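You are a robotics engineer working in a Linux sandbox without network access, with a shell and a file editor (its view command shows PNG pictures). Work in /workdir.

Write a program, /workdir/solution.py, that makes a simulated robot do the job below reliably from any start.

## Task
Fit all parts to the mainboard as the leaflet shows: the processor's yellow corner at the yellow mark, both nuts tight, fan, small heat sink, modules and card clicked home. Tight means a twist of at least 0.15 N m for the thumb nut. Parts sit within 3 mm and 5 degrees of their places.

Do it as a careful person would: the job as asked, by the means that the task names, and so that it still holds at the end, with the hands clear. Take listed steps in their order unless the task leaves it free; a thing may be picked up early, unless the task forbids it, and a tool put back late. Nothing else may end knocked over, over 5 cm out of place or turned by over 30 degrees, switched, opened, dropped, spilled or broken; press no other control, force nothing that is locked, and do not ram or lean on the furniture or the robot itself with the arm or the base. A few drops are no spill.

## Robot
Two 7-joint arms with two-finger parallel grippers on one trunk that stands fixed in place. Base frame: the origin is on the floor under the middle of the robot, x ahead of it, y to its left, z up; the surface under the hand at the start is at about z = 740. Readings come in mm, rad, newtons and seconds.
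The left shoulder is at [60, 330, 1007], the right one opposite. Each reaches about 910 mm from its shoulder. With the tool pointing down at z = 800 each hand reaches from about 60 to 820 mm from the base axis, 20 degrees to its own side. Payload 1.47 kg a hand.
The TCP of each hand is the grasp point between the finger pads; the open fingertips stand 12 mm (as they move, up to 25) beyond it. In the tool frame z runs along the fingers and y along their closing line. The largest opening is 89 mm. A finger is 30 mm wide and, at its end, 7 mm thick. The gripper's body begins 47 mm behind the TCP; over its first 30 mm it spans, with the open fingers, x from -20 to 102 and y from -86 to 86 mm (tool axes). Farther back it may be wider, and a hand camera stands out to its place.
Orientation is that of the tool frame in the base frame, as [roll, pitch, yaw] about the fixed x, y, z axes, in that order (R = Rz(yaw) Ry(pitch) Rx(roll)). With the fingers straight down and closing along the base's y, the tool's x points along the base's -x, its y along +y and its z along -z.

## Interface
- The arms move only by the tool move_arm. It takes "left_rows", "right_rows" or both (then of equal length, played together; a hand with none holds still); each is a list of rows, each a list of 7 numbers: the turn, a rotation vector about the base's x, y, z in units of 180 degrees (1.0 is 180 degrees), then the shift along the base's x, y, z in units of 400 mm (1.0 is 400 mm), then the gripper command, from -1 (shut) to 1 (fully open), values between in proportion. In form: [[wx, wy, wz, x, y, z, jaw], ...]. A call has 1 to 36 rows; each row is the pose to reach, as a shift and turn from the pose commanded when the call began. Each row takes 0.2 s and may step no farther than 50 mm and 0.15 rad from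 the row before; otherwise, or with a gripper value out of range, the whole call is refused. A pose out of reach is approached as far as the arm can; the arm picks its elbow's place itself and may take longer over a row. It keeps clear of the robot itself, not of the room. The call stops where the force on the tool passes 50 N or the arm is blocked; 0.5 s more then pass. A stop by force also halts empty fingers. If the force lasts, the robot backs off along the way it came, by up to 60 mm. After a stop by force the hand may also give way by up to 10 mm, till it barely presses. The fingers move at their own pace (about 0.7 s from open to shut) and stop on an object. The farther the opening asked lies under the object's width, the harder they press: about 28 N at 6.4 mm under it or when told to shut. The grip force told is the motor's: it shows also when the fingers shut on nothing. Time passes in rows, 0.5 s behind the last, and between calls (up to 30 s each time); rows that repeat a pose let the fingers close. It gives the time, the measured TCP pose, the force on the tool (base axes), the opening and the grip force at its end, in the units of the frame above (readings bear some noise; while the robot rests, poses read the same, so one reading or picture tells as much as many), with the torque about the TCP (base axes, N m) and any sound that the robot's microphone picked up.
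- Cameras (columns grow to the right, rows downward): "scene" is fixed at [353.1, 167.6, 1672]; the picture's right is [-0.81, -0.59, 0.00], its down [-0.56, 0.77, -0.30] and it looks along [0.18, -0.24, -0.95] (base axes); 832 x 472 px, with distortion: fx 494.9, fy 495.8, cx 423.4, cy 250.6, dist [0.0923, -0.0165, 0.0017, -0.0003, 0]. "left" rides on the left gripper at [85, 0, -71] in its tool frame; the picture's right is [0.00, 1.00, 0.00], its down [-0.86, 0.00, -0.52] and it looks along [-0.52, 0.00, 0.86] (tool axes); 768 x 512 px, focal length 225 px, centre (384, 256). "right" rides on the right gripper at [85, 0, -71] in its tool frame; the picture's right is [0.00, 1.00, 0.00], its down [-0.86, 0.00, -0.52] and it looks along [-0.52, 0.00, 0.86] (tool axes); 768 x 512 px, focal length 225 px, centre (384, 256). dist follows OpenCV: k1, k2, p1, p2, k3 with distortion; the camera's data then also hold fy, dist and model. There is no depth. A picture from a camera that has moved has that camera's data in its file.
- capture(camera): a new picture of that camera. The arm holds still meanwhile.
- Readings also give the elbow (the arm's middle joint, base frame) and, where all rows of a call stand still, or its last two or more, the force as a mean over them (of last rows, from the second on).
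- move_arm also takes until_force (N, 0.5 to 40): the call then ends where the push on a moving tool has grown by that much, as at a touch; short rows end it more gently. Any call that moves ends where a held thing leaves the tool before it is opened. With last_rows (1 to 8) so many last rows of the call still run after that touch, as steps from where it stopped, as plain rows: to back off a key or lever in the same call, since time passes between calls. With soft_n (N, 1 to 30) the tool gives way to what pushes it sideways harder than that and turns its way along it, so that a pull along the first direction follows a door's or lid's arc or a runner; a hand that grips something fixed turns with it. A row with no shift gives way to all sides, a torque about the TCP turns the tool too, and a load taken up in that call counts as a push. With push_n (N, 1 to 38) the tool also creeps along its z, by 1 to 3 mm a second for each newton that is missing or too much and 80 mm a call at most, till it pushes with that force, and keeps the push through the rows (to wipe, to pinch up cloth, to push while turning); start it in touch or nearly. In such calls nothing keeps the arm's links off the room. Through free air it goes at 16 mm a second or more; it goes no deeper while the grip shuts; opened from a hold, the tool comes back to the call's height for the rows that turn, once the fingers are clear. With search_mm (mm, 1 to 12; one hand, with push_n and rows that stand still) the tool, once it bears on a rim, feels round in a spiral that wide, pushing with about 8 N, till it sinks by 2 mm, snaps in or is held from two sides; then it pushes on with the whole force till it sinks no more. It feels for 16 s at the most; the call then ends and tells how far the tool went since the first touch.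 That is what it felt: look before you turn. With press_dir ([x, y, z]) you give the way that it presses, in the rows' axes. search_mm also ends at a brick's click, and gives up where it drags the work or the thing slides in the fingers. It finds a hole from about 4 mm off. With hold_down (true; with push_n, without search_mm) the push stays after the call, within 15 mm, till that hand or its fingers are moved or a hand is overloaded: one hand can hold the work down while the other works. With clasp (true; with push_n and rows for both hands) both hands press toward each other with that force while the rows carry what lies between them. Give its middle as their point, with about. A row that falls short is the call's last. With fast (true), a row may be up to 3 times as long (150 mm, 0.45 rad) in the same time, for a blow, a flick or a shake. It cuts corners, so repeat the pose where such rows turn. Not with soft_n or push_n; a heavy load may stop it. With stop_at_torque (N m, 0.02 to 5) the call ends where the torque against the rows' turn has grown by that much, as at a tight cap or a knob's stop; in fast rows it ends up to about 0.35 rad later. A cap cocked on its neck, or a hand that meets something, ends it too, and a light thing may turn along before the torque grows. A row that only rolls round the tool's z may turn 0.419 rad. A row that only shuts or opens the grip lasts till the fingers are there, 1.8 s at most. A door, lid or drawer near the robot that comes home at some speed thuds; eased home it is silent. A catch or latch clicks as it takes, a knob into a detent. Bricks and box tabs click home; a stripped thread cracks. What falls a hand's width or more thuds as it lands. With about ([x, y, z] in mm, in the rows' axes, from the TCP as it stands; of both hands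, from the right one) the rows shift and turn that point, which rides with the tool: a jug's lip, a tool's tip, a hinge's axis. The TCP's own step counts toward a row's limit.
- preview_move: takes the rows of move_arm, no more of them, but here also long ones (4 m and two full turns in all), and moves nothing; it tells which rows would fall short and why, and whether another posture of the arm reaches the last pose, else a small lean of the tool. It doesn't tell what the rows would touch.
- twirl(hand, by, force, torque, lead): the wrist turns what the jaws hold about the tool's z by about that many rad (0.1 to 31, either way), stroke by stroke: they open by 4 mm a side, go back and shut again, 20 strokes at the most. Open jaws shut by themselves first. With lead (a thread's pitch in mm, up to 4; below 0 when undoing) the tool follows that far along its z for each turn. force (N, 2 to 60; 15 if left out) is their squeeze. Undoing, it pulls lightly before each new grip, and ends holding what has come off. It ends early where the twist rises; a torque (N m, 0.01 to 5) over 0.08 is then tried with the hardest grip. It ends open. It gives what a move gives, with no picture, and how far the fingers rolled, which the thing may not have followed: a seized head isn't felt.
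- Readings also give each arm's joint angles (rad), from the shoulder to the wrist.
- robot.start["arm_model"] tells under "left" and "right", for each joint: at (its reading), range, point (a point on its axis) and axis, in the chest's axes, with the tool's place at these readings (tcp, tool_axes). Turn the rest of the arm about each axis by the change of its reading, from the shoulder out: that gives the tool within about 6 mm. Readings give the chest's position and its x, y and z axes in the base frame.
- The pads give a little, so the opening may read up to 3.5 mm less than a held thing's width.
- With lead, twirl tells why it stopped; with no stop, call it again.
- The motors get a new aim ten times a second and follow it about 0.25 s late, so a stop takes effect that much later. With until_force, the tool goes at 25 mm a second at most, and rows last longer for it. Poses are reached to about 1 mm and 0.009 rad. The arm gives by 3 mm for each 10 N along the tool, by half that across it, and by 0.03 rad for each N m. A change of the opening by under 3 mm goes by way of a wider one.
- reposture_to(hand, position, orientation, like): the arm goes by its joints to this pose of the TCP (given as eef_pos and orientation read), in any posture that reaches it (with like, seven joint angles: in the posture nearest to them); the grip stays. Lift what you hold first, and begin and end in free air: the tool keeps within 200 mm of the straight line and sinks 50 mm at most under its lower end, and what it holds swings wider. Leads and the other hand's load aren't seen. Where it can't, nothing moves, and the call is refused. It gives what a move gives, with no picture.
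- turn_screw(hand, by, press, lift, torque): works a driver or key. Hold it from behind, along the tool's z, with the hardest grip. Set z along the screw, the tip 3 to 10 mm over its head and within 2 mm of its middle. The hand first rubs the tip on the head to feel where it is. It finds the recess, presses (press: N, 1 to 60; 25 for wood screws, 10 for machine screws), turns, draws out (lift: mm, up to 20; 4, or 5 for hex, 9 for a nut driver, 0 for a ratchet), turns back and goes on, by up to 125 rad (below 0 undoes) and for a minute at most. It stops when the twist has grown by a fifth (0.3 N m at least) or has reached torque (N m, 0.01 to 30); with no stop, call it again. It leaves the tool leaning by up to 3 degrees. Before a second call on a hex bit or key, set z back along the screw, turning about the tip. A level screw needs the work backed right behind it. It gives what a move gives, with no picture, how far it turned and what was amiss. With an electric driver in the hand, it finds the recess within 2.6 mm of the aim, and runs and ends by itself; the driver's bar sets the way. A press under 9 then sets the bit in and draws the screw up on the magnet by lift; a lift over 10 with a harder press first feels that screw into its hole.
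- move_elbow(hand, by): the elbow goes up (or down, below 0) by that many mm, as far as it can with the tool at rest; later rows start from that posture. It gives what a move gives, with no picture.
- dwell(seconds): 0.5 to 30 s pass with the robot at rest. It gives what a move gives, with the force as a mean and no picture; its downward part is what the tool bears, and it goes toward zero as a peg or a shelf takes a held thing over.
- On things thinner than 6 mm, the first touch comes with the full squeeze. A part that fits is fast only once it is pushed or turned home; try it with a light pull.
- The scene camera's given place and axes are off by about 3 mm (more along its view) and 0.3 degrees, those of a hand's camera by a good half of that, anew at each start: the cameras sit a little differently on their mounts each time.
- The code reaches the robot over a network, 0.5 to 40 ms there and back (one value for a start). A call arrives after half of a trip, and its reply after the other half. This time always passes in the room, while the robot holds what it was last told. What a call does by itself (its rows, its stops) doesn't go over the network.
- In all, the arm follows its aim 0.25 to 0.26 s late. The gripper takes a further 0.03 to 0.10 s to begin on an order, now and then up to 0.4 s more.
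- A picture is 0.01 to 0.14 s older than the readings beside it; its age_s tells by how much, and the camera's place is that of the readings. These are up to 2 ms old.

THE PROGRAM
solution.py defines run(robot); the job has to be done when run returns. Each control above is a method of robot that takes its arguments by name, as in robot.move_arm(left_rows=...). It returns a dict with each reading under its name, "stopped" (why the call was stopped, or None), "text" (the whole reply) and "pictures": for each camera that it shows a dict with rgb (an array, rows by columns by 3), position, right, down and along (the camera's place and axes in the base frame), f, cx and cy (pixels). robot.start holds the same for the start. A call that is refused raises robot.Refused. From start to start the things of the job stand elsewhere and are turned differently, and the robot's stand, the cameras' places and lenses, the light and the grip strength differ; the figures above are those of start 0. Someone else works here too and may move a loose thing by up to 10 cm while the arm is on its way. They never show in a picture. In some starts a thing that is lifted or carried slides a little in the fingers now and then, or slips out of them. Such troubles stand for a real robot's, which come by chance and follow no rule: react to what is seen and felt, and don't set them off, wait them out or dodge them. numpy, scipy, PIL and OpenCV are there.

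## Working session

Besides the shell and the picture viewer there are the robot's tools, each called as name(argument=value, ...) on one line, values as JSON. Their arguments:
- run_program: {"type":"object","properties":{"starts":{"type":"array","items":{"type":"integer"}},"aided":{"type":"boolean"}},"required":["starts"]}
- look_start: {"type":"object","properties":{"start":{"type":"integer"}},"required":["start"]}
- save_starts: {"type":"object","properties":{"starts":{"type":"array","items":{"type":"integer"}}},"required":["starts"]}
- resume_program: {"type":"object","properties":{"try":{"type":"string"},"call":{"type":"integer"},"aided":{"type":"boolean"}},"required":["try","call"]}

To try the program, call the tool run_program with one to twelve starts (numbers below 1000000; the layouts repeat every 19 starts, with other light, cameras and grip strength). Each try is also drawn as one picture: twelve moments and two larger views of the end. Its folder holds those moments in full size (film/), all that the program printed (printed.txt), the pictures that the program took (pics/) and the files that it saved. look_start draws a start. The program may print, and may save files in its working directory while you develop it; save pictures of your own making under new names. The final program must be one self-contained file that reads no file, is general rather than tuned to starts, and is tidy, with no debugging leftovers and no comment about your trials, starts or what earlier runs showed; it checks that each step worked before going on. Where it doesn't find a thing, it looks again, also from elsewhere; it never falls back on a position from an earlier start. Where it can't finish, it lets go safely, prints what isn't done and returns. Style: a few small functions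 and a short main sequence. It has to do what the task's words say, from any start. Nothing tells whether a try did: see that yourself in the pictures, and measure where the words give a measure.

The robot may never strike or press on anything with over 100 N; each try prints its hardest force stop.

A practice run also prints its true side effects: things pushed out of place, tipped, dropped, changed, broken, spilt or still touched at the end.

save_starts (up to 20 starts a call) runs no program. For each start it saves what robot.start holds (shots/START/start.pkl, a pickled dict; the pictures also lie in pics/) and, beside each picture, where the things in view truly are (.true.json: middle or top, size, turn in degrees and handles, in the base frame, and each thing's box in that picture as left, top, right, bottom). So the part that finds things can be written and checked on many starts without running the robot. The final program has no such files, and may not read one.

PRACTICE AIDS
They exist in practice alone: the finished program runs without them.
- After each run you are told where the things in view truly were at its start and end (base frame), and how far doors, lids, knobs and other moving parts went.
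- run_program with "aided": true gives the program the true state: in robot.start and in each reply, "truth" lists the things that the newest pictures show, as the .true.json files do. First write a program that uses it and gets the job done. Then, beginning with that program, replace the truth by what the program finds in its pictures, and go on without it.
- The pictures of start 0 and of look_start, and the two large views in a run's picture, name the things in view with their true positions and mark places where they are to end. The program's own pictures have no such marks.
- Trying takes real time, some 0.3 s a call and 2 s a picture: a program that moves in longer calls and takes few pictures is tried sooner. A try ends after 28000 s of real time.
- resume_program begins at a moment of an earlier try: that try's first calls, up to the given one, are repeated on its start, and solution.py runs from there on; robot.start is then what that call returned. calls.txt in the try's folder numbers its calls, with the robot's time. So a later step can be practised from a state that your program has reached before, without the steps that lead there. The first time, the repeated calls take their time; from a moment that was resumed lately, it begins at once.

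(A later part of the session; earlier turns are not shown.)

```bash
mkdir -p /workdir/dev && cd /workdir && cat > dev/lib0.py <<'EOF'
import numpy as np, pickle, math, os
from scipy.spatial.transform import Rotation as Rot
def Rz(a): return Rot.from_euler('z',a,degrees=True).as_matrix()
def Ry(a): return Rot.from_euler('y',a,degrees=True).as_matrix()
def Rx(a): return Rot.from_euler('x',a,degrees=True).as_matrix()
DOWN=np.diag([-1.,1.,-1.])
class Arm:
    def __init__(s,robot,name):
        s.r=robot; s.n=name; s.jaw=1.0; s.read(robot.start); s.sync()
    def read(s,rep):
        s.rep=rep
        s.pos=np.array(rep[s.n+'_eef_pos']); s.rot=Rot.from_euler('xyz',rep[s.n+'_orientation']).as_matrix()
        s.f=np.array(rep[s.n+'_ft_force']); s.w=rep[s.n+'_gripper_width']; s.q=rep[s.n+'_joint angles']
    def sync(s): s.p=s.pos.copy(); s.R=s.rot.copy()
    def rows(s,p,R,jaw,step=40,astep=0.13,hold=0):
        d=np.array(p)-s.p; w=Rot.from_matrix(R@s.R.T).as_rotvec()
        n=max(1,int(math.ceil(max(np.linalg.norm(d)/step,np.linalg.norm(w)/astep))))
        rows=[[*(w*(i+1)/n/np.pi),*(d*(i+1)/n/400),jaw] for i in range(n)]
        return [[float(x) for x in r] for r in rows+[rows[-1]]*hold]
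    def go(s,p=None,R=None,width=None,step=40,hold=0,quiet=False,**kw):
        p=s.p if p is None else np.array(p,float); R=s.R if R is None else R
        if width is not None: s.jaw=float(np.clip(width/44.5-1,-1,1))
        rep=s.r.move_arm(**{s.n+'_rows':s.rows(p,R,s.jaw,step,hold=hold)},**kw)
        s.read(rep)
        if rep['stopped'] or kw: s.sync()
        else: s.p=p.copy(); s.R=R.copy()
        if not quiet: print(s.n,'go',np.round(p,1),'at',s.pos,'f',s.f,'w',s.w,'q',s.q,'stop',rep['stopped'],'t',rep['time'],list(rep.get('pictures',{})))
        return rep
    def snap(s,name):
        rep=s.r.capture(camera=s.n)
        pickle.dump(rep,open(name+'.pkl','wb'))
        return rep
EOF
cat > /tmp/e1.py <<'EOF'
def run(robot):
    print(os.getcwd(), [a for a in dir(robot) if not a.startswith('_')])
    L=Arm(robot,'left'); R=Arm(robot,'right')
    rep=L.go([400,350,1000]); print(rep['text']); print(rep.keys())
    R.go([565,-25,950],DOWN); rep=R.snap('a0'); print(rep['text']); print(rep.keys())
    R.go([600,-25,860]); R.snap('a1')
    R.go([600,-25,820]); R.snap('a2')
    R.go([560,-25,820]); R.snap('a3')
    R.go([520,-25,820]); R.snap('a4')
    R.go([640,-25,820]); R.snap('a5')
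    R.go([640,-25,950])
    R.go([700,-25,980],Ry(-25)@DOWN); R.snap('l0')
    R.go([740,-25,950],Ry(-25)@DOWN); R.snap('l1')
    R.go([740,-120,950],Ry(-25)@DOWN); R.snap('l2')
    R.go([740,70,950],Ry(-25)@DOWN); R.snap('l3')
    R.go([500,-195,950],DOWN)
    R.go([500,-195,830],DOWN); R.snap('p0')
    R.go([450,-195,820],DOWN); R.snap('p1')
    R.go([550,-195,820],DOWN); R.snap('p2')
    R.go([660,-233,820],DOWN); R.snap('h0')
    R.go([400,-350,1000],DOWN)
    L.go([540,140,900],DOWN); L.snap('c0')
    L.go([540,230,850],DOWN); L.snap('c1')
    L.go([540,50,850],DOWN); L.snap('c2')
    L.go([660,175,850],DOWN)
    L.go([660,175,800],DOWN); L.snap('s0')
    L.go([720,125,800],DOWN); L.snap('f0')
    L.go([400,350,1000],DOWN)
    robot.capture(camera='scene')
EOF
cat dev/lib0.py /tmp/e1.py > solution.py
```

```text
(no output)
```

run_program(starts=[2], aided=true)

```text
start 2: the program ran to its end; ended at 40 s after 45 calls; force stops 0; side effects: none; picture: runs/002_start2/film.png
truly, at the start (base frame, mm): mainboard middle [565.0, -25.0, 762.0], turned -95.0 degrees; processor middle [424.0, -167.0, 761.0], turned -95.0 degrees; large heat sink middle [636.0, -233.0, 755.0], turned -84.0 degrees; clock cell middle [476.0, -170.0, 758.0], turned -95.0 degrees; thumb nut middle [411.0, -220.0, 764.0], turned -95.0 degrees; thumb nut middle [457.0, -224.0, 764.0], turned -95.0 degrees; processor fan middle [717.0, 125.0, 747.0], turned -82.0 degrees; small heat sink middle [637.0, 175.0, 749.0], turned 163.0 degrees; flash module middle [519.0, -199.0, 767.0], turned -95.0 degrees; video card middle [509.0, 103.0, 777.0], turned 0.0 degrees; memory module middle [510.0, 176.0, 764.0], turned 0.0 degrees; memory module middle [510.0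, 141.0, 764.0], turned 0.0 degrees; parts holder middle [465.0, -195.0, 751.0], turned -95.0 degrees; card holder middle [510.0, 141.0, 749.0], turned -90.0 degrees; large red button middle [508.0, 410.0, 755.0], turned -90.0 degrees; large green button middle [568.0, 410.0, 755.0], turned -90.0 degrees
truly, at the end (base frame, mm): mainboard middle [565.0, -25.0, 762.0], turned -95.0 degrees; processor middle [424.0, -167.0, 761.0], turned -95.0 degrees; large heat sink middle [636.0, -233.0, 755.0], turned -84.0 degrees; clock cell middle [476.0, -170.0, 758.0], turned -95.0 degrees; thumb nut middle [411.0, -220.0, 764.0], turned -95.0 degrees; thumb nut middle [457.0, -224.0, 764.0], turned -95.0 degrees; processor fan middle [717.0, 125.0, 747.0], turned -82.0 degrees; small heat sink middle [637.0, 175.0, 749.0], turned 163.0 degrees; flash module middle [519.0, -199.0, 767.0], turned -95.0 degrees; video card middle [509.0, 103.0, 777.0], turned 0.0 degrees; memory module middle [510.0, 176.0, 764.0], turned 0.0 degrees; memory module middle [510.0, 141.0, 764.0], turned 0.0 degrees; blue lead middle [468.0, -373.0, 742.0]; large red button middle [508.0, 410.0, 755.0], turned -90.0 degrees; large blue button middle [508.0, 470.0, 755.0], turned -90.0 degrees; red lead middle [467.0, -487.0, 742.0]
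.2 0.1] w 88.9 q [1.138, 0.775, -0.958, 1.363, 0.539, 0.897, -2.937] stop None t 11.1 []
right go [740. -25. 950.] at [740.4 -25.5 950.4] f [ 0.3 -1.  -0.1] w 88.9 q [0.977, 0.902, -0.869, 1.178, 0.574, 0.909, -2.937] stop None t 12.2 []
right go [ 740. -120.  950.] at [ 738.5 -118.5  950.2] f [-0.5  1.4 -0.7] w 88.9 q [0.867, 0.686, -0.723, 1.456, 0.428, 0.744, -3.044] stop None t 13.3 []
right go [740.  70. 950.] at [739.2  70.4 948.7] f [ 0.  -0.1  1.1] w 88.9 q [0.78, 1.103, -0.579, 0.621, 0.302, 1.114, -2.632] stop None t 15.2 []
right go [ 500. -195.  950.] at [ 500.3 -193.2  949.7] f [-0.3  0.8  0.3] w 88.9 q [1.119, -0.016, -0.815, 2.107, -0.01, 1.044, -2.834] stop None t 17.8 []
right go [ 500. -195.  830.] at [ 499.9 -195.   828.8] f [-0.5  0.1 -0.4] w 88.9 q [1.08, 0.255, -0.794, 2.25, 0.276, 0.733, -3.047] stop None t 18.9 []
right go [ 450. -195.  820.] at [ 450.  -194.6  819.6] f [ 0.8  0.9 -0.6] w 88.9 q [1.162, 0.093, -0.824, 2.443, 0.117, 0.635, -2.896] stop None t 19.8 []
right go [ 550. -195.  820.] at [ 549.7 -193.8  819.7] f [ 0.9 -0.9 -0.1] w 88.9 q [0.775, 0.379, -0.527, 2.065, 0.272, 0.768, -3.063] stop None t 21.0 []
right go [ 660. -233.  820.] at [ 659.4 -233.5  820.1] f [-1.2  0.2  0.5] w 88.9 q [0.297, 0.63, -0.169, 1.602, 0.127, 0.923, -3.061] stop None t 22.1 []
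right go [ 400. -350. 1000.] at [ 402.  -349.8  999.8] f [-0.1  0.7  0.1] w 88.9 q [-1.815, 1.042, 2.19, 2.313, -0.778, 1.599, -2.459] stop None t 26.6 []
left go [540. 140. 900.] at [540.2 139.7 897.6] f [ 0.3 -0.1 -0.1] w 88.8 q [1.269, 0.386, -0.984, 1.95, 0.377, 1.009, -3.028] stop None t 28.5 []
left go [540. 230. 850.] at [540.6 227.6 851.3] f [-0.3 -0.5 -0.8] w 88.8 q [0.726, 0.257, -0.536, 2.117, 0.18, 0.812, -3.06] stop None t 29.8 []
left go [540.  50. 850.] at [541.9  49.5 849.3] f [1.1 0.2 0. ] w 88.8 q [0.885, 0.454, -0.403, 1.831, 0.218, 0.902, -2.758] stop None t 31.3 []
left go [660. 175. 850.] at [659.9 173.8 850.2] f [ 0.9 -0.4 -0.4] w 88.8 q [0.572, 0.663, -0.417, 1.508, 0.295, 1.033, -3.06] stop None t 33.6 []
left go [660. 175. 800.] at [660.4 175.  801.9] f [0.7 0.9 0.6] w 88.8 q [0.548, 0.73, -0.38, 1.538, 0.312, 0.935, -3.072] stop None t 34.7 []
left go [720. 125. 800.] at [722.6 124.9 799.9] f [-0.7 -0.3  0.2] w 88.8 q [0.436, 1.012, -0.257, 1.009, 0.239, 1.147, -2.943] stop None t 36.5 []
left go [ 400.  350. 1000.] at [ 399.5  348.3 1002. ] f [-0.5  0.2 -0.4] w 88.8 q [0.436, -0.511, -0.41, 2.377, -0.208, 1.246, -3.002] stop None t 40.0 []
```

```bash
cd /workdir; ls runs/002_start2 runs/002_start2/pics; head -60 runs/002_start2/printed.txt | cut -c1-400; head -20 runs/002_start2/calls.txt | cut -c1-300
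```

```text
runs/002_start2:
a0.pkl
a1.pkl
a2.pkl
a3.pkl
a4.pkl
a5.pkl
c0.pkl
c1.pkl
c2.pkl
calls.txt
f0.pkl
film
film.png
h0.pkl
l0.pkl
l1.pkl
l2.pkl
l3.pkl
p0.pkl
p1.pkl
p2.pkl
pics
printed.txt
s0.pkl
solution.py

runs/002_start2/pics:
000_left.json
000_left.png
000_right.json
000_right.png
000_scene.json
000_scene.png
003_right.json
003_right.png
005_right.json
005_right.png
008_right.json
008_right.png
010_right.json
010_right.png
012_right.json
012_right.png
014_right.json
014_right.png
018_right.json
018_right.png
020_right.json
020_right.png
022_right.json
022_right.png
024_right.json
024_right.png
028_right.json
028_right.png
030_right.json
030_right.png
032_right.json
032_right.png
034_right.json
034_right.png
038_left.json
038_left.png
040_left.json
040_left.png
042_left.json
042_left.png
046_left.json
046_left.png
048_left.json
048_left.png
051_scene.json
051_scene.png
/workdir/runs/002_start2 ['Refused', 'start']
left go [ 400.  350. 1000.] at [398.1 349.3 999.1] f [-0.1 -0.5  0.2] w 88.8 q [0.96, -0.728, -0.798, 2.365, -0.506, 1.361, -2.721] stop None t 1.5 []
time: 1.5
left_eef_pos: [398.1, 349.3, 999.1]
left_orientation: [-3.14, 0.0, -3.141]
left_ft_force: [-0.1, -0.5, 0.2]
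left_torque: [-0.01, -0.03, 0.01]
left_gripper_width: 88.8
left_finger_force: 0.0
left_joint angles: [0.96, -0.728, -0.798, 2.365, -0.506, 1.361, -2.721]
left_elbow: [-3.4, 488.6, 1250.7]
right_eef_pos: [429.2, -173.2, 1063.2]
right_orientation: [3.141, 0.002, -3.142]
right_ft_force: [-0.5, -0.3, -0.3]
right_torque: [-0.01, 0.01, 0.0]
right_gripper_width: 88.9
right_finger_force: 0.0
right_joint angles: [1.466, -0.45, -0.859, 2.026, -0.34, 1.429, -2.433]
right_elbow: [89.2, -430.7, 1286.7]
left joints allow a turn about the tool's z of: [1.222, -6.283]
chest position: [0.0, -0.1, 1006.8]
chest axes: [[1.0, 0.0, 0.0], [0.0, 1.0, 0.0001], [0.0, -0.0001, 1.0]]
dict_keys(['stopped', 'text', 'time', 'left_eef_pos', 'left_orientation', 'left_ft_force', 'left_torque', 'left_gripper_width', 'left_finger_force', 'left_joint angles', 'left_elbow', 'right_eef_pos', 'right_orientation', 'right_ft_force', 'right_torque', 'right_gripper_width', 'right_finger_force', 'right_joint angles', 'right_elbow', "left joints allow a turn about the tool's z of", 'chest posit
right go [565. -25. 950.] at [566.6 -25.8 951.5] f [ 0.8 -0.3  0.3] w 88.9 q [1.222, 0.6, -0.918, 1.504, 0.483, 1.279, -2.892] stop None t 3.2 []
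taken
dict_keys(['stopped', 'text', 'taken', 'truth', 'pictures'])
right go [600. -25. 860.] at [599.2 -26.3 861.5] f [ 0.1 -0.4 -0.2] w 88.9 q [1.112, 0.784, -0.838, 1.48, 0.611, 1.152, -2.974] stop None t 4.3 []
right go [600. -25. 820.] at [599.3 -25.  820. ] f [-0.1  0.5 -0.7] w 88.9 q [1.087, 0.833, -0.784, 1.508, 0.637, 1.07, -2.988] stop None t 5.2 []
right go [560. -25. 820.] at [558.4 -24.  819.2] f [-0.4  0.2 -0.2] w 88.9 q [1.225, 0.742, -0.836, 1.696, 0.639, 0.995, -2.985] stop None t 6.1 []
right go [520. -25. 820.] at [518.3 -22.9 820.9] f [0.  0.4 0.6] w 88.9 q [1.337, 0.639, -0.859, 1.855, 0.6, 0.925, -2.944] stop None t 7.0 []
right go [640. -25. 820.] at [640.9 -22.9 820.3] f [ 0.1  0.3 -0.2] w 88.9 q [0.963, 0.956, -0.766, 1.269, 0.661, 1.169, -2.979] stop None t 8.3 []
right go [640. -25. 950.] at [640.4 -25.1 947.8] f [-1.4  1.6 -0.4] w 88.9 q [0.925, 0.836, -0.81, 1.08, 0.572, 1.433, -2.918] stop None t 9.6 []
right go [700. -25. 980.] at [700.3 -25.1 978.8] f [0.1 0.2 0.1] w 88.9 q [1.138, 0.775, -0.958, 1.363, 0.539, 0.897, -2.937] stop None t 11.1 []
right go [740. -25. 950.] at [740.4 -25.5 950.4] f [ 0.3 -1.  -0.1] w 88.9 q [0.977, 0.902, -0.869, 1.178, 0.574, 0.909, -2.937] stop None t 12.2 []
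right go [ 740. -120.  950.] at [ 738.5 -118.5  950.2] f [-0.5  1.4 -0.7] w 88.9 q [0.867, 0.686, -0.723, 1.456, 0.428, 0.744, -3.044] stop None t 13.3 []
right go [740.  70. 950.] at [739.2  70.4 948.7] f [ 0.  -0.1  1.1] w 88.9 q [0.78, 1.103, -0.579, 0.621, 0.302, 1.114, -2.632] stop None t 15.2 []
right go [ 500. -195.  950.] at [ 500.3 -193.2  949.7] f [-0.3  0.8  0.3] w 88.9 q [1.119, -0.016, -0.815, 2.107, -0.01, 1.044, -2.834] stop None t 17.8 []
right go [ 500. -195.  830.] at [ 499.9 -195.   828.8] f [-0.5  0.1 -0.4] w 88.9 q [1.08, 0.255, -0.794, 2.25, 0.276, 0.733, -3.047] stop None t 18.9 []
right go [ 450. -195.  820.] at [ 450.  -194.6  819.6] f [ 0.8  0.9 -0.6] w 88.9 q [1.162, 0.093, -0.824, 2.443, 0.117, 0.635, -2.896] stop None t 19.8 []
right go [ 550. -195.  820.] at [ 549.7 -193.8  819.7] f [ 0.9 -0.9 -0.1] w 88.9 q [0.775, 0.379, -0.527, 2.065, 0.272, 0.768, -3.063] stop None t 21.0 []
right go [ 660. -233.  820.] at [ 659.4 -233.5  820.1] f [-1.2  0.2  0.5] w 88.9 q [0.297, 0.63, -0.169, 1.602, 0.127, 0.923, -3.061] stop None t 22.1 []
right go [ 400. -350. 1000.] at [ 402.  -349.8  999.8] f [-0.1  0.7  0.1] w 88.9 q [-1.815, 1.042, 2.19, 2.313, -0.778, 1.599, -2.459] stop None t 26.6 []
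left go [540. 140. 900.] at [540.2 139.7 897.6] f [ 0.3 -0.1 -0.1] w 88.8 q [1.269, 0.386, -0.984, 1.95, 0.377, 1.009, -3.028] stop None t 28.5 []
left go [540. 230. 850.] at [540.6 227.6 851.3] f [-0.3 -0.5 -0.8] w 88.8 q [0.726, 0.257, -0.536, 2.117, 0.18, 0.812, -3.06] stop None t 29.8 []
left go [540.  50. 850.] at [541.9  49.5 849.3] f [1.1 0.2 0. ] w 88.8 q [0.885, 0.454, -0.403, 1.831, 0.218, 0.902, -2.758] stop None t 31.3 []
left go [660. 175. 850.] at [659.9 173.8 850.2] f [ 0.9 -0.4 -0.4] w 88.8 q [0.572, 0.663, -0.417, 1.508, 0.295, 1.033, -3.06] stop None t 33.6 []
left go [660. 175. 800.] at [660.4 175.  801.9] f [0.7 0.9 0.6] w 88.8 q [0.548, 0.73, -0.38, 1.538, 0.312, 0.935, -3.072] stop None t 34.7 []
left go [720. 125. 800.] at [722.6 124.9 799.9] f [-0.7 -0.3  0.2] w 88.8 q [0.436, 1.012, -0.257, 1.009, 0.239, 1.147, -2.943] stop None t 36.5 []
left go [ 400.  350. 1000.] at [ 399.5  348.3 1002. ] f [-0.5  0.2 -0.4] w 88.8 q [0.436, -0.511, -0.41, 2.377, -0.208, 1.246, -3.002] stop None t 40.0 []
1 1.5 s move_arm
2 3.2 s move_arm
3 3.2 s capture
4 4.3 s move_arm
5 4.3 s capture
6 5.2 s move_arm
7 5.2 s capture
8 6.1 s move_arm
9 6.1 s capture
10 7.0 s move_arm
11 7.0 s capture
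12 8.3 s move_arm
13 8.3 s capture
14 9.6 s move_arm
15 11.1 s move_arm
16 11.1 s capture
17 12.2 s move_arm
18 12.2 s capture
19 13.3 s move_arm
20 13.4 s capture
```

View /workdir/runs/002_start2/film.png

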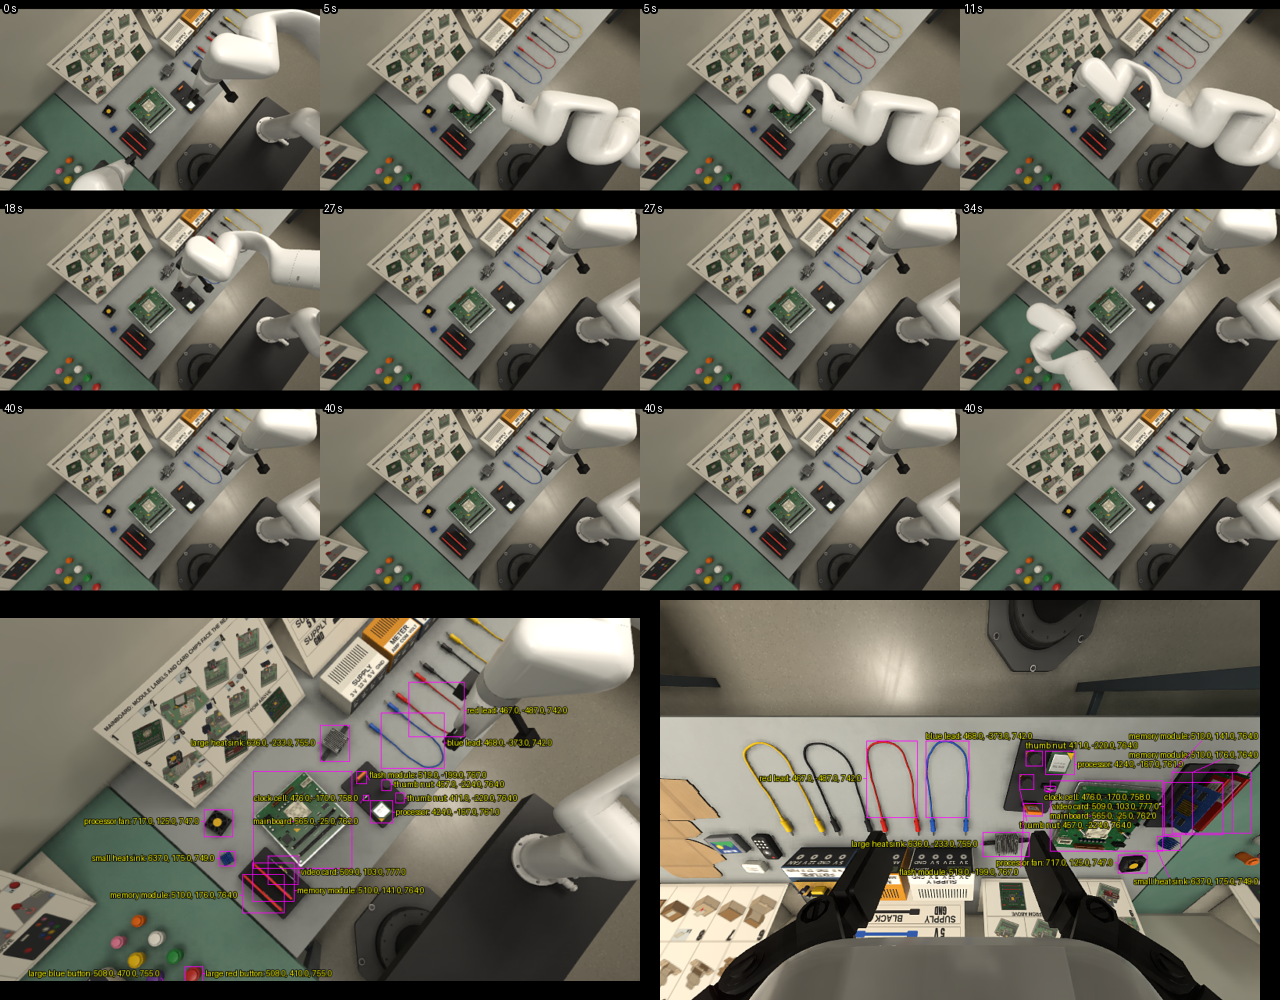

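```bash
cd /workdir; cat > dev/mont.py <<'EOF'
import sys
from PIL import Image
# usage: mont.py out cols scale crop(l,t,r,b|all) files...
out,cols,scale,crop=sys.argv[1],int(sys.argv[2]),float(sys.argv[3]),sys.argv[4]
rot='R' in crop; crop=crop.replace('R','')
ims=[]
for f in sys.argv[5:]:
    im=Image.open(f).convert('RGB')
    if crop!='all': im=im.crop(tuple(map(int,crop.split(','))))
    if rot: im=im.rotate(180)
    ims.append(im.resize((int(im.width*scale),int(im.height*scale)),Image.BICUBIC))
w=max(i.width for i in ims);h=max(i.height for i in ims)
W=Image.new('RGB',(w*cols,h*((len(ims)+cols-1)//cols)))
for k,i in enumerate(ims): W.paste(i,(w*(k%cols),h*(k//cols)))
W.save(out)
EOF
P=runs/002_start2/pics; python3 dev/mont.py /tmp/m.png 2 1 allR $P/018_right.png $P/020_right.png $P/022_right.png $P/024_right.png;  python3 dev/mont.py /tmp/l.png 1 3 150,0,620,360R $P/008_right.png
```

```text
(no output)
```

View /tmp/m.png

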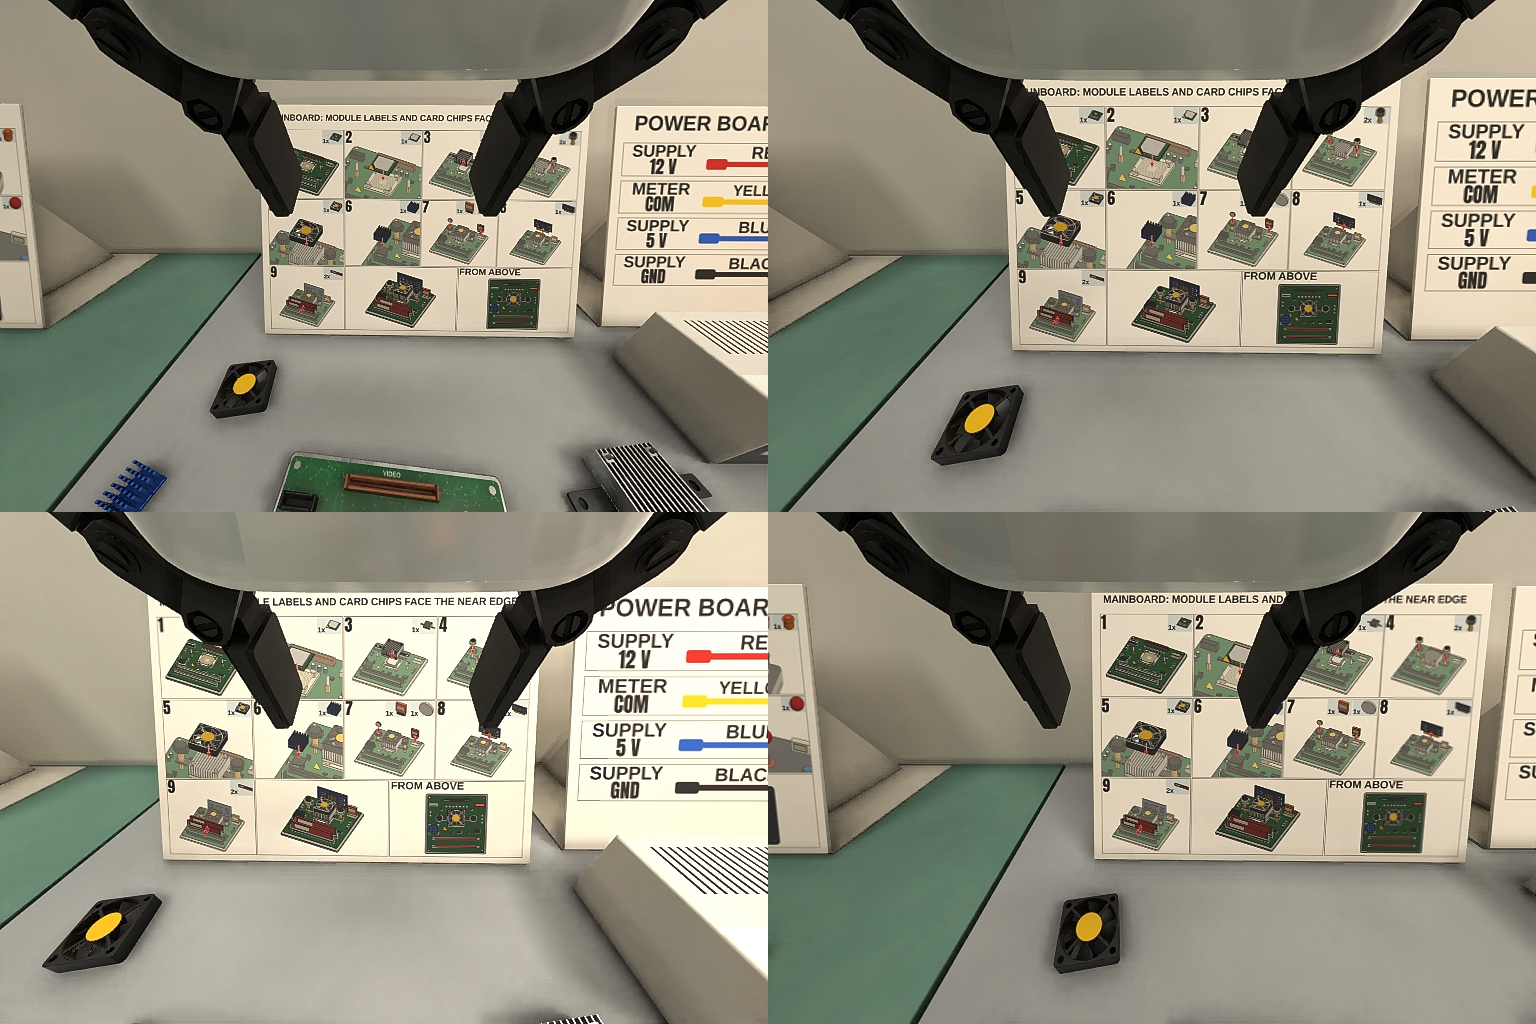

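View /tmp/l.png

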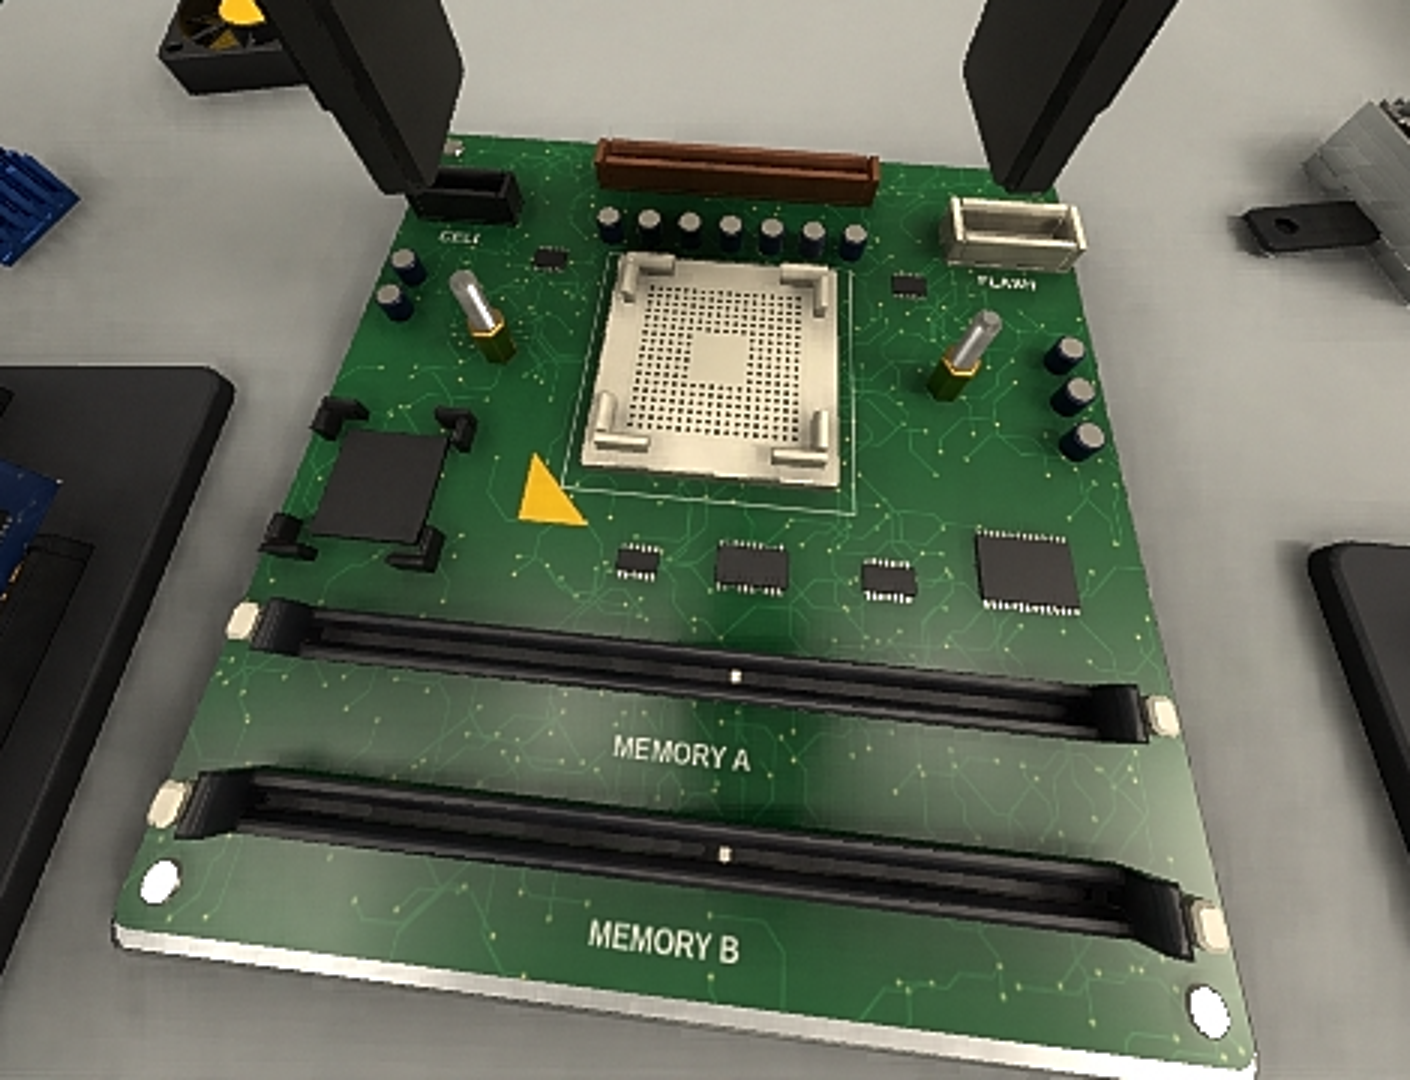

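```bash
cd /workdir; P=runs/002_start2/pics; python3 dev/mont.py /tmp/m.png 2 2 190,40,590,340R $P/028_right.png $P/030_right.png $P/032_right.png $P/034_right.png;  python3 dev/mont.py /tmp/l.png 2 1.6 130,0,630,340R $P/038_left.png $P/040_left.png $P/042_left.png $P/046_left.png $P/048_left.png
```

```text
(no output)
```

View /tmp/m.png

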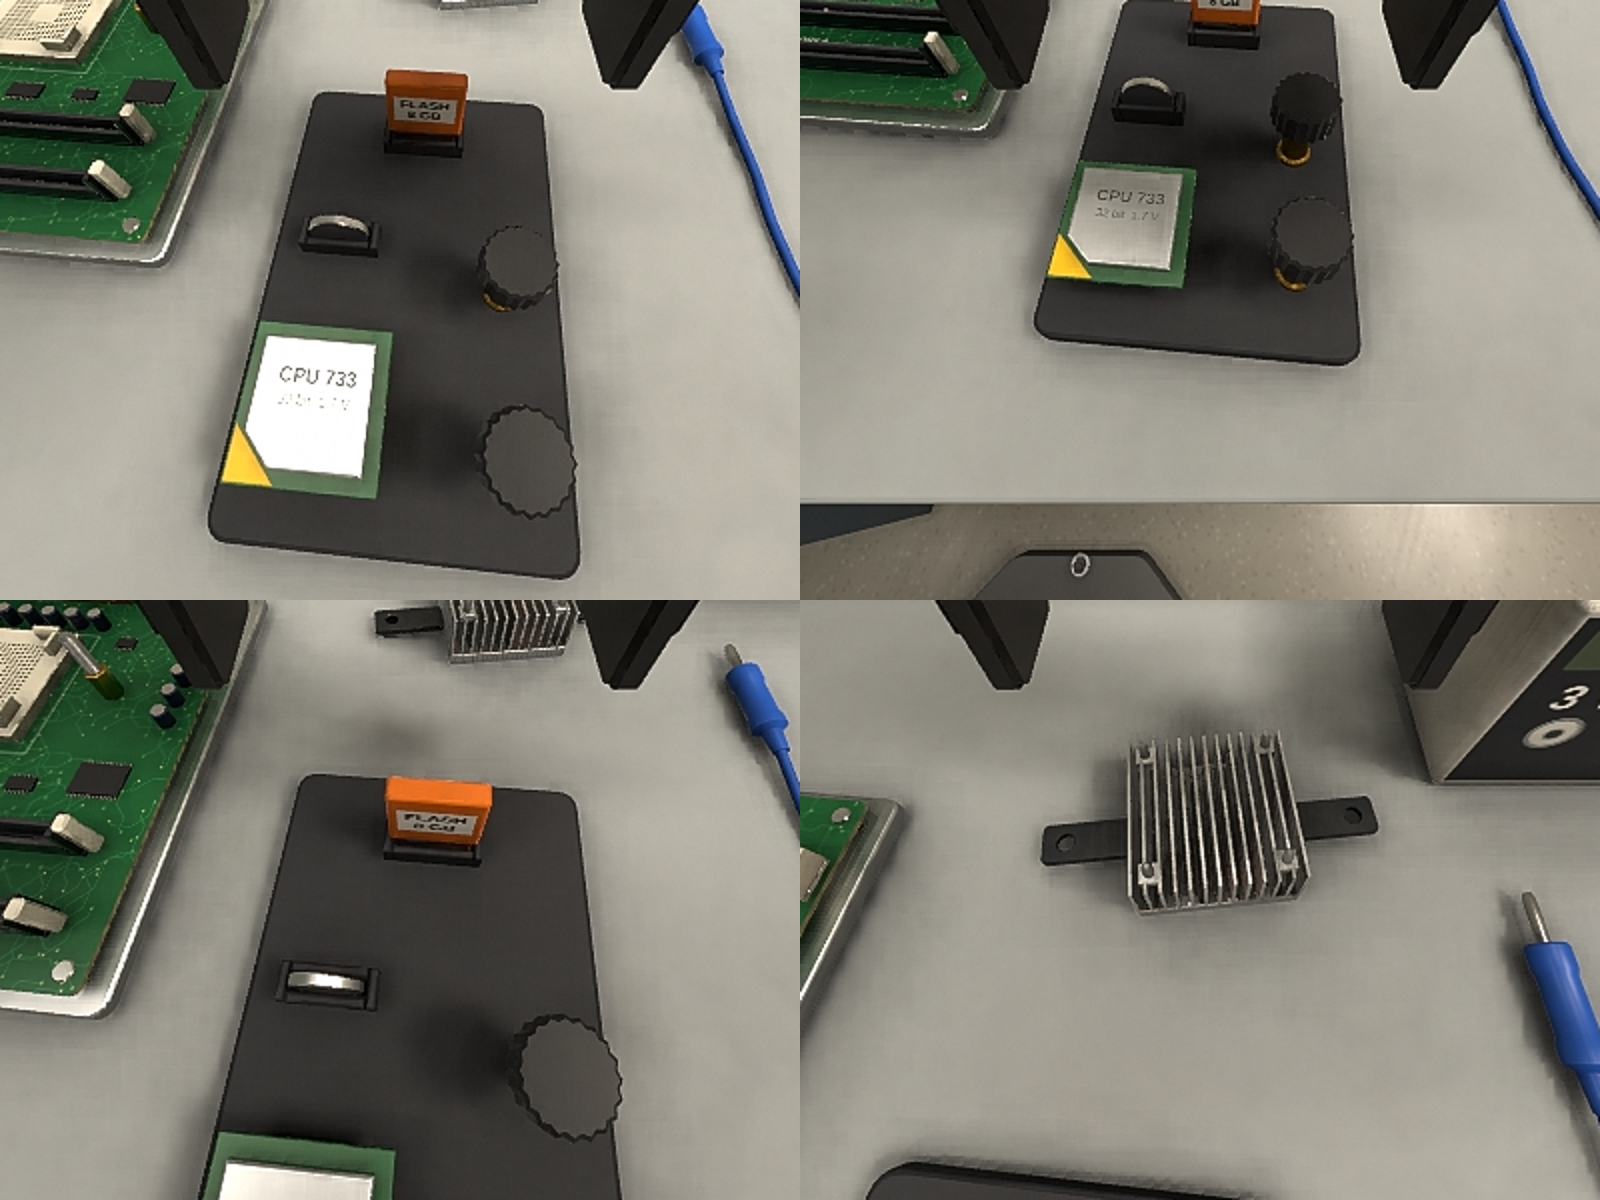

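View /tmp/l.png

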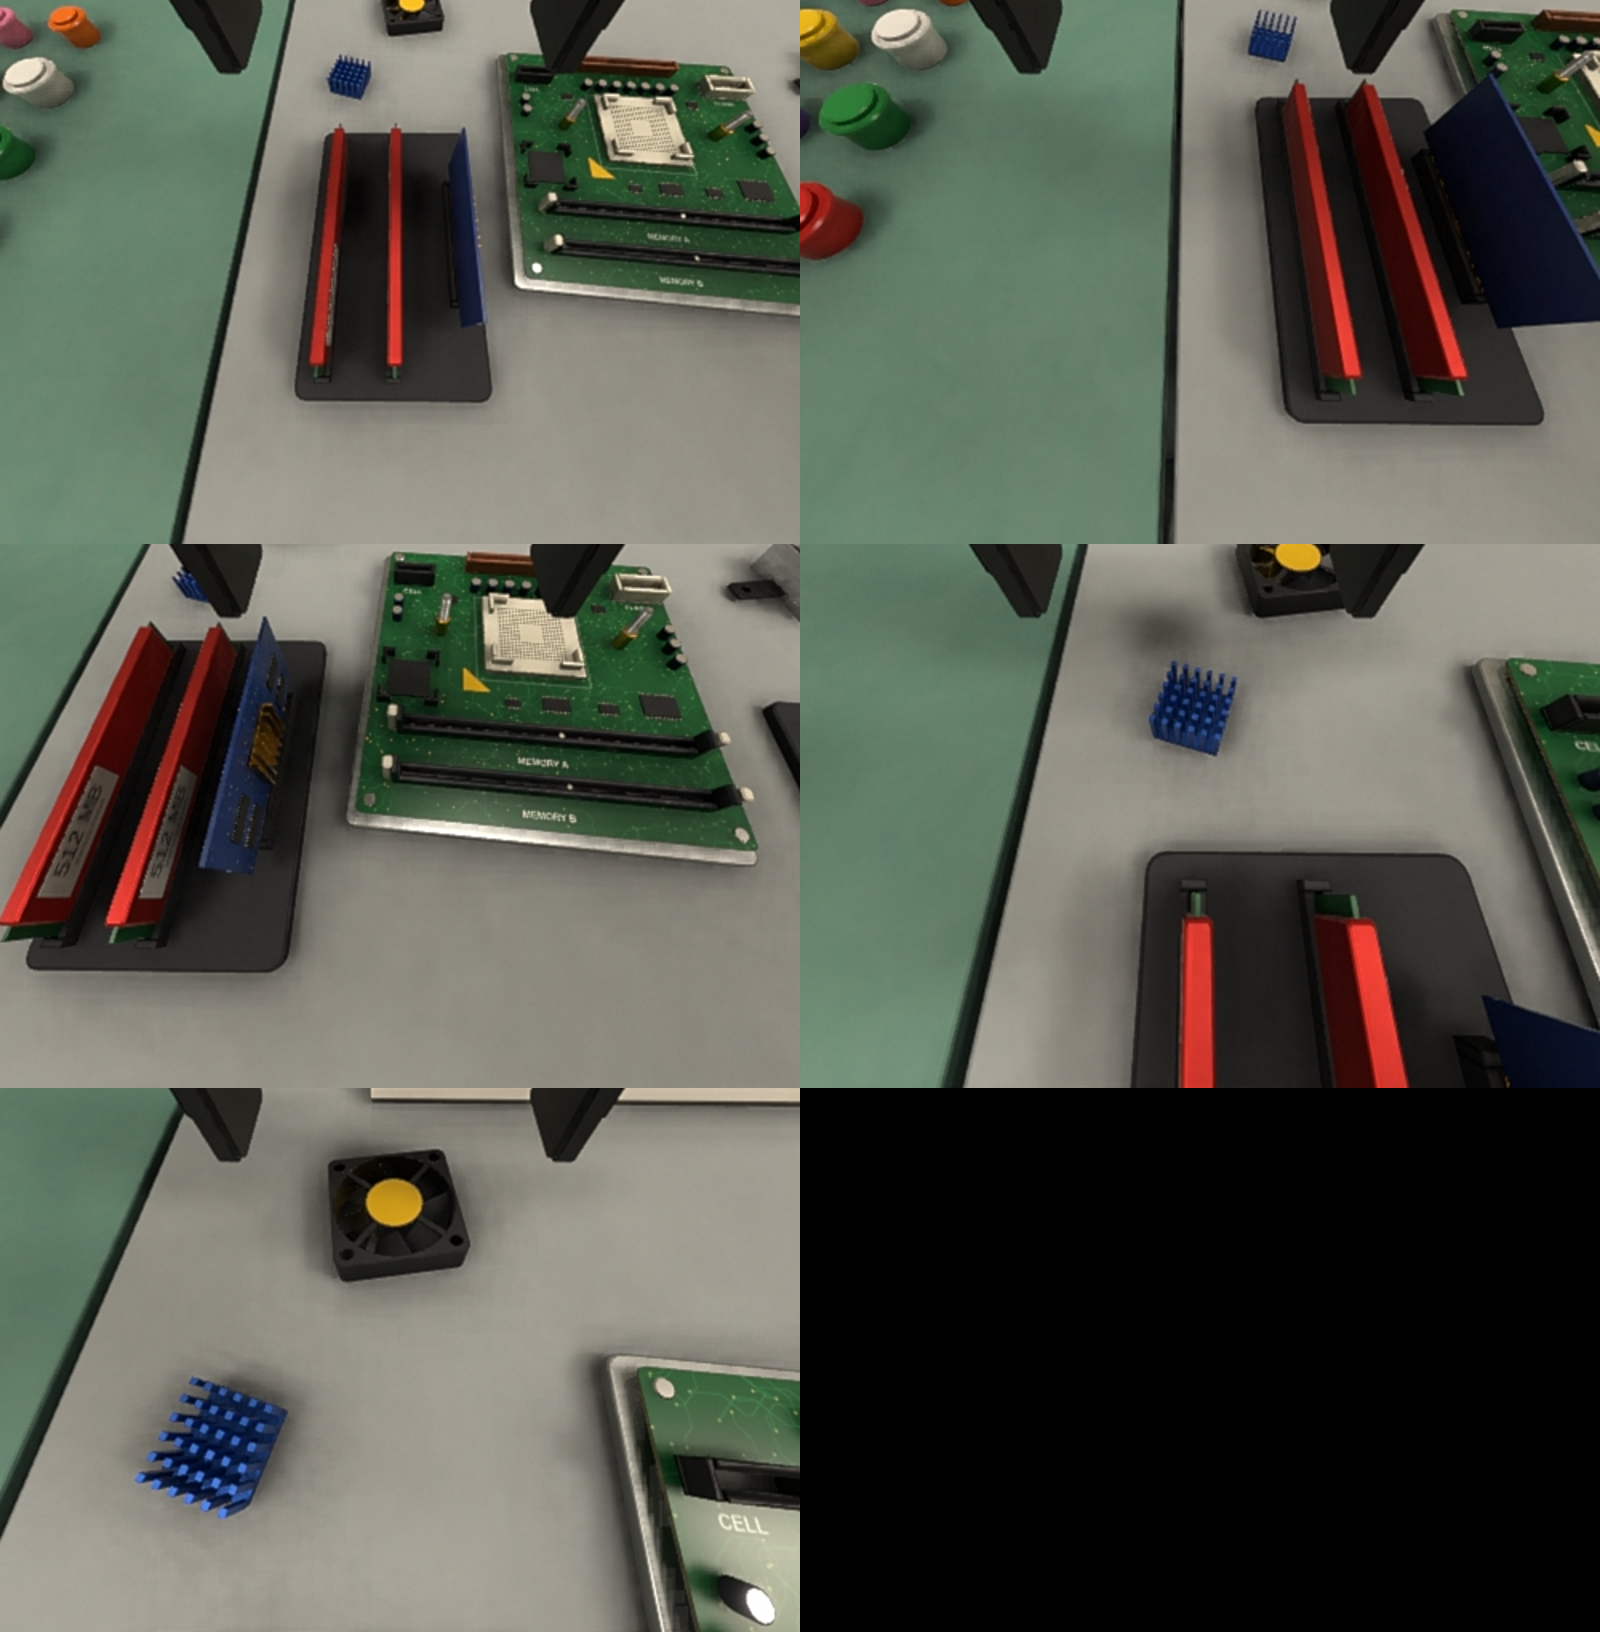

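```bash
cd /workdir; cat > /tmp/e2.py <<'EOF'
def around(A,c,yaws,name,zs,backs):
    k=0
    for yaw in yaws:
        R=Rz(yaw)@DOWN
        for z,b in zip(zs,backs):
            p=np.array([c[0],c[1],z])-b*R[:,0]
            if k%len(zs)==0: A.go([A.p[0],A.p[1],max(z,870)],quiet=True); A.go([p[0],p[1],max(z,870)],Rz((yaw+A.yaw)/2)@DOWN,quiet=True)
            A.go(p,R,hold=2); A.yaw=yaw
            rep=A.rep; cap=A.r.capture(camera=A.n)
            pickle.dump((rep,cap),open(f'{name}_{k:02d}.pkl','wb')); k+=1
def run(robot):
    L=Arm(robot,'left'); R=Arm(robot,'right'); L.yaw=R.yaw=0
    L.go([400,350,1000])
    around(R,(565,-25),[0,-90,-180,-270],'board',[900,815,805],[50,50,0])
    around(R,(465,-195),[-270,-180,-90,0],'ph',[860,810,805],[50,60,0])
    around(R,(636,-233),[-20,-90],'hs',[830,790,790],[50,70,10])
    R.go([450,-300,950]);R.go([350,-350,1000])
    around(L,(510,140),[0,90,180,270],'ch',[900,835,830],[50,60,-20])
    around(L,(637,175),[270,180,90],'ss',[800,780],[70,10])
    around(L,(717,125),[90],'fan',[800,780,780],[70,70,10])
    around(L,(565,-25),[90,180,270],'boardl',[900,815],[50,30])
    L.go([500,100,950]);L.go([450,100,950],Rz(150)@DOWN); L.go([450,100,950],Rz(20)@DOWN)
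    for i,(y,z,x) in enumerate([(60,980,860),(-110,980,860),(60,900,820),(-110,900,820),(-20,840,780)]):
        A=L
        if y<0: continue
        A.go([700,y,z],Ry(-20)@DOWN); A.go([x-30,y,z],Ry(-20)@DOWN,until_force=5); A.snap(f'leaf{i}'); A.go([700,y,z])
EOF
cat dev/lib0.py /tmp/e2.py > solution.py
python3 - <<'EOF'
import pickle,numpy as np
# leaflet corners by triangulation
def ray(f,uv):
    p=pickle.load(open(f,'rb'))['pictures']['right']
    d=p['right']*(uv[0]-p['cx'])/p['f']+p['down']*(uv[1]-p['cy'])/p['f']+p['along']
    return p['position'],d/np.linalg.norm(d)
def tri(rs):
    A=sum(np.eye(3)-np.outer(d,d) for o,d in rs); b=sum((np.eye(3)-np.outer(d,d))@o for o,d in rs); return np.linalg.solve(A,b)
D='/workdir/runs/002_start2/'
fl=lambda u,v:(767-u%768,511-v%512)
print(tri([ray(D+'l2.pkl',fl(164,857)),ray(D+'l3.pkl',fl(1095,858))]))
print(tri([ray(D+'l2.pkl',fl(530,862)),ray(D+'l3.pkl',fl(1466,862))]))
print(tri([ray(D+'l2.pkl',fl(148,592)),ray(D+'l3.pkl',fl(1091,592))]))
EOF
```

```text
[787.71984896 134.56148437 747.76725958]
[ 783.43060174 -284.08316775  748.34104616]
[935.93197877 135.48065114 999.47875579]
```

```bash
cd /workdir; cat > dev/geo.py <<'EOF'
import pickle,numpy as np,json,cv2
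from PIL import Image
from scipy.spatial.transform import Rotation as Rot
def loadpic(png):
    p=json.load(open(png.replace('.png','.json')))
    p={k:(np.array(v,float) if isinstance(v,list) else v) for k,v in p.items()}
    p['rgb']=np.array(Image.open(png).convert('RGB')); return p
def ray(p,uv):
    x=np.array([(uv[0]-p['cx'])/p['f'],(uv[1]-p['cy'])/p.get('fy',p['f'])])
    if 'dist' in p:
        x=cv2.undistortPoints(x.reshape(1,1,2),np.eye(3),p['dist']).ravel()
    d=p['right']*x[0]+p['down']*x[1]+p['along']
    return p['position'],d/np.linalg.norm(d)
def tri(rs):
    A=sum(np.eye(3)-np.outer(d,d) for o,d in rs); b=sum((np.eye(3)-np.outer(d,d))@o for o,d in rs); return np.linalg.solve(A,b)
def onz(p,uv,z):
    o,d=ray(p,uv); return o+d*(z-o[2])/d[2]
def proj(p,P):
    Q=(np.asarray(P,float)-p['position'])@np.array([p['right'],p['down'],p['along']]).T
    z=np.maximum(Q[...,2],1e-3); x=Q[...,0]/z; y=Q[...,1]/z
    if 'dist' in p:
        k1,k2,p1,p2,k3=p['dist']; r=x*x+y*y; s=1+k1*r+k2*r*r+k3*r**3
        x,y=x*s+2*p1*x*y+p2*(r+2*x*x),y*s+p1*(r+2*y*y)+2*p2*x*y
    return np.stack([x*p['f']+p['cx'],y*p.get('fy',p['f'])+p['cy']],-1)
EOF
python3 - <<'EOF'
import sys; sys.path.insert(0,'dev')
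from geo import *
P='runs/002_start2/pics/'
a=loadpic(P+'018_right.png'); b=loadpic(P+'020_right.png'); c=loadpic(P+'022_right.png')
fl=lambda u,v:(767-u%768,511-v%512)
print('box back top corner',tri([ray(b,fl(1490,326)),ray(c,fl(618,836)),ray(a,fl(655,312))]))
print('box back low corner',tri([ray(b,fl(1436,378)),ray(c,fl(573,890)),ray(a,fl(613,356))]))
print('box front low', onz(a,fl(716,462),740))
EOF
```

```text
box back top corner [ 765.89894657 -328.70305595  815.20208139]
box back low corner [ 748.51480266 -302.10661573  758.06667338]
box front low [ 658.2005437  -327.27493628  740.        ]
```

```bash
cd /workdir; python3 - <<'EOF'
s=open('/tmp/e2.py').read()
s=s[:s.index("    for i,(y,z,x)")]
s=s.replace("[-20,-90],'hs',[830,790,790],[50,70,10]","[-20,-90],'hs',[830,795,795],[50,60,10]")
s+='''    for i,(y,z,x) in enumerate([(70,1010,870),(70,930,830),(70,860,790)]):
        L.go([700,y,z],Ry(-35)@DOWN); L.go([x,y,z]); L.snap(f'leaf{i}'); L.go([700,y,z])
    L.go([500,200,950],Rz(20)@DOWN); L.go([400,350,1000])
    R.go([550,-200,950],Rz(-20)@DOWN)
    for i,(y,z,x) in enumerate([(-130,1010,870),(-130,930,830),(-130,860,790)]):
        R.go([700,y,z],Ry(-35)@DOWN); R.go([x,y,z]); R.snap(f'leaf{i+3}'); R.go([700,y,z])
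    R.go([550,-200,950],Rz(-90)@DOWN)
    for p in [(740,-100,770),(760,-100,770),(780,-200,770),(760,-330,770),(700,0,770),(720,0,770)]:
        print(p, robot.preview_move(right_rows=[[0,0,0,*((np.array(p)-R.p)/400),1]]))
    for w in [60,40,20,6,0]:
        R.go(width=w,hold=4); R.snap(f'fing{w}')
'''
open('/tmp/e2.py','w').write(s)
EOF
cat dev/lib0.py /tmp/e2.py > solution.py
```

```text
(no output)
```

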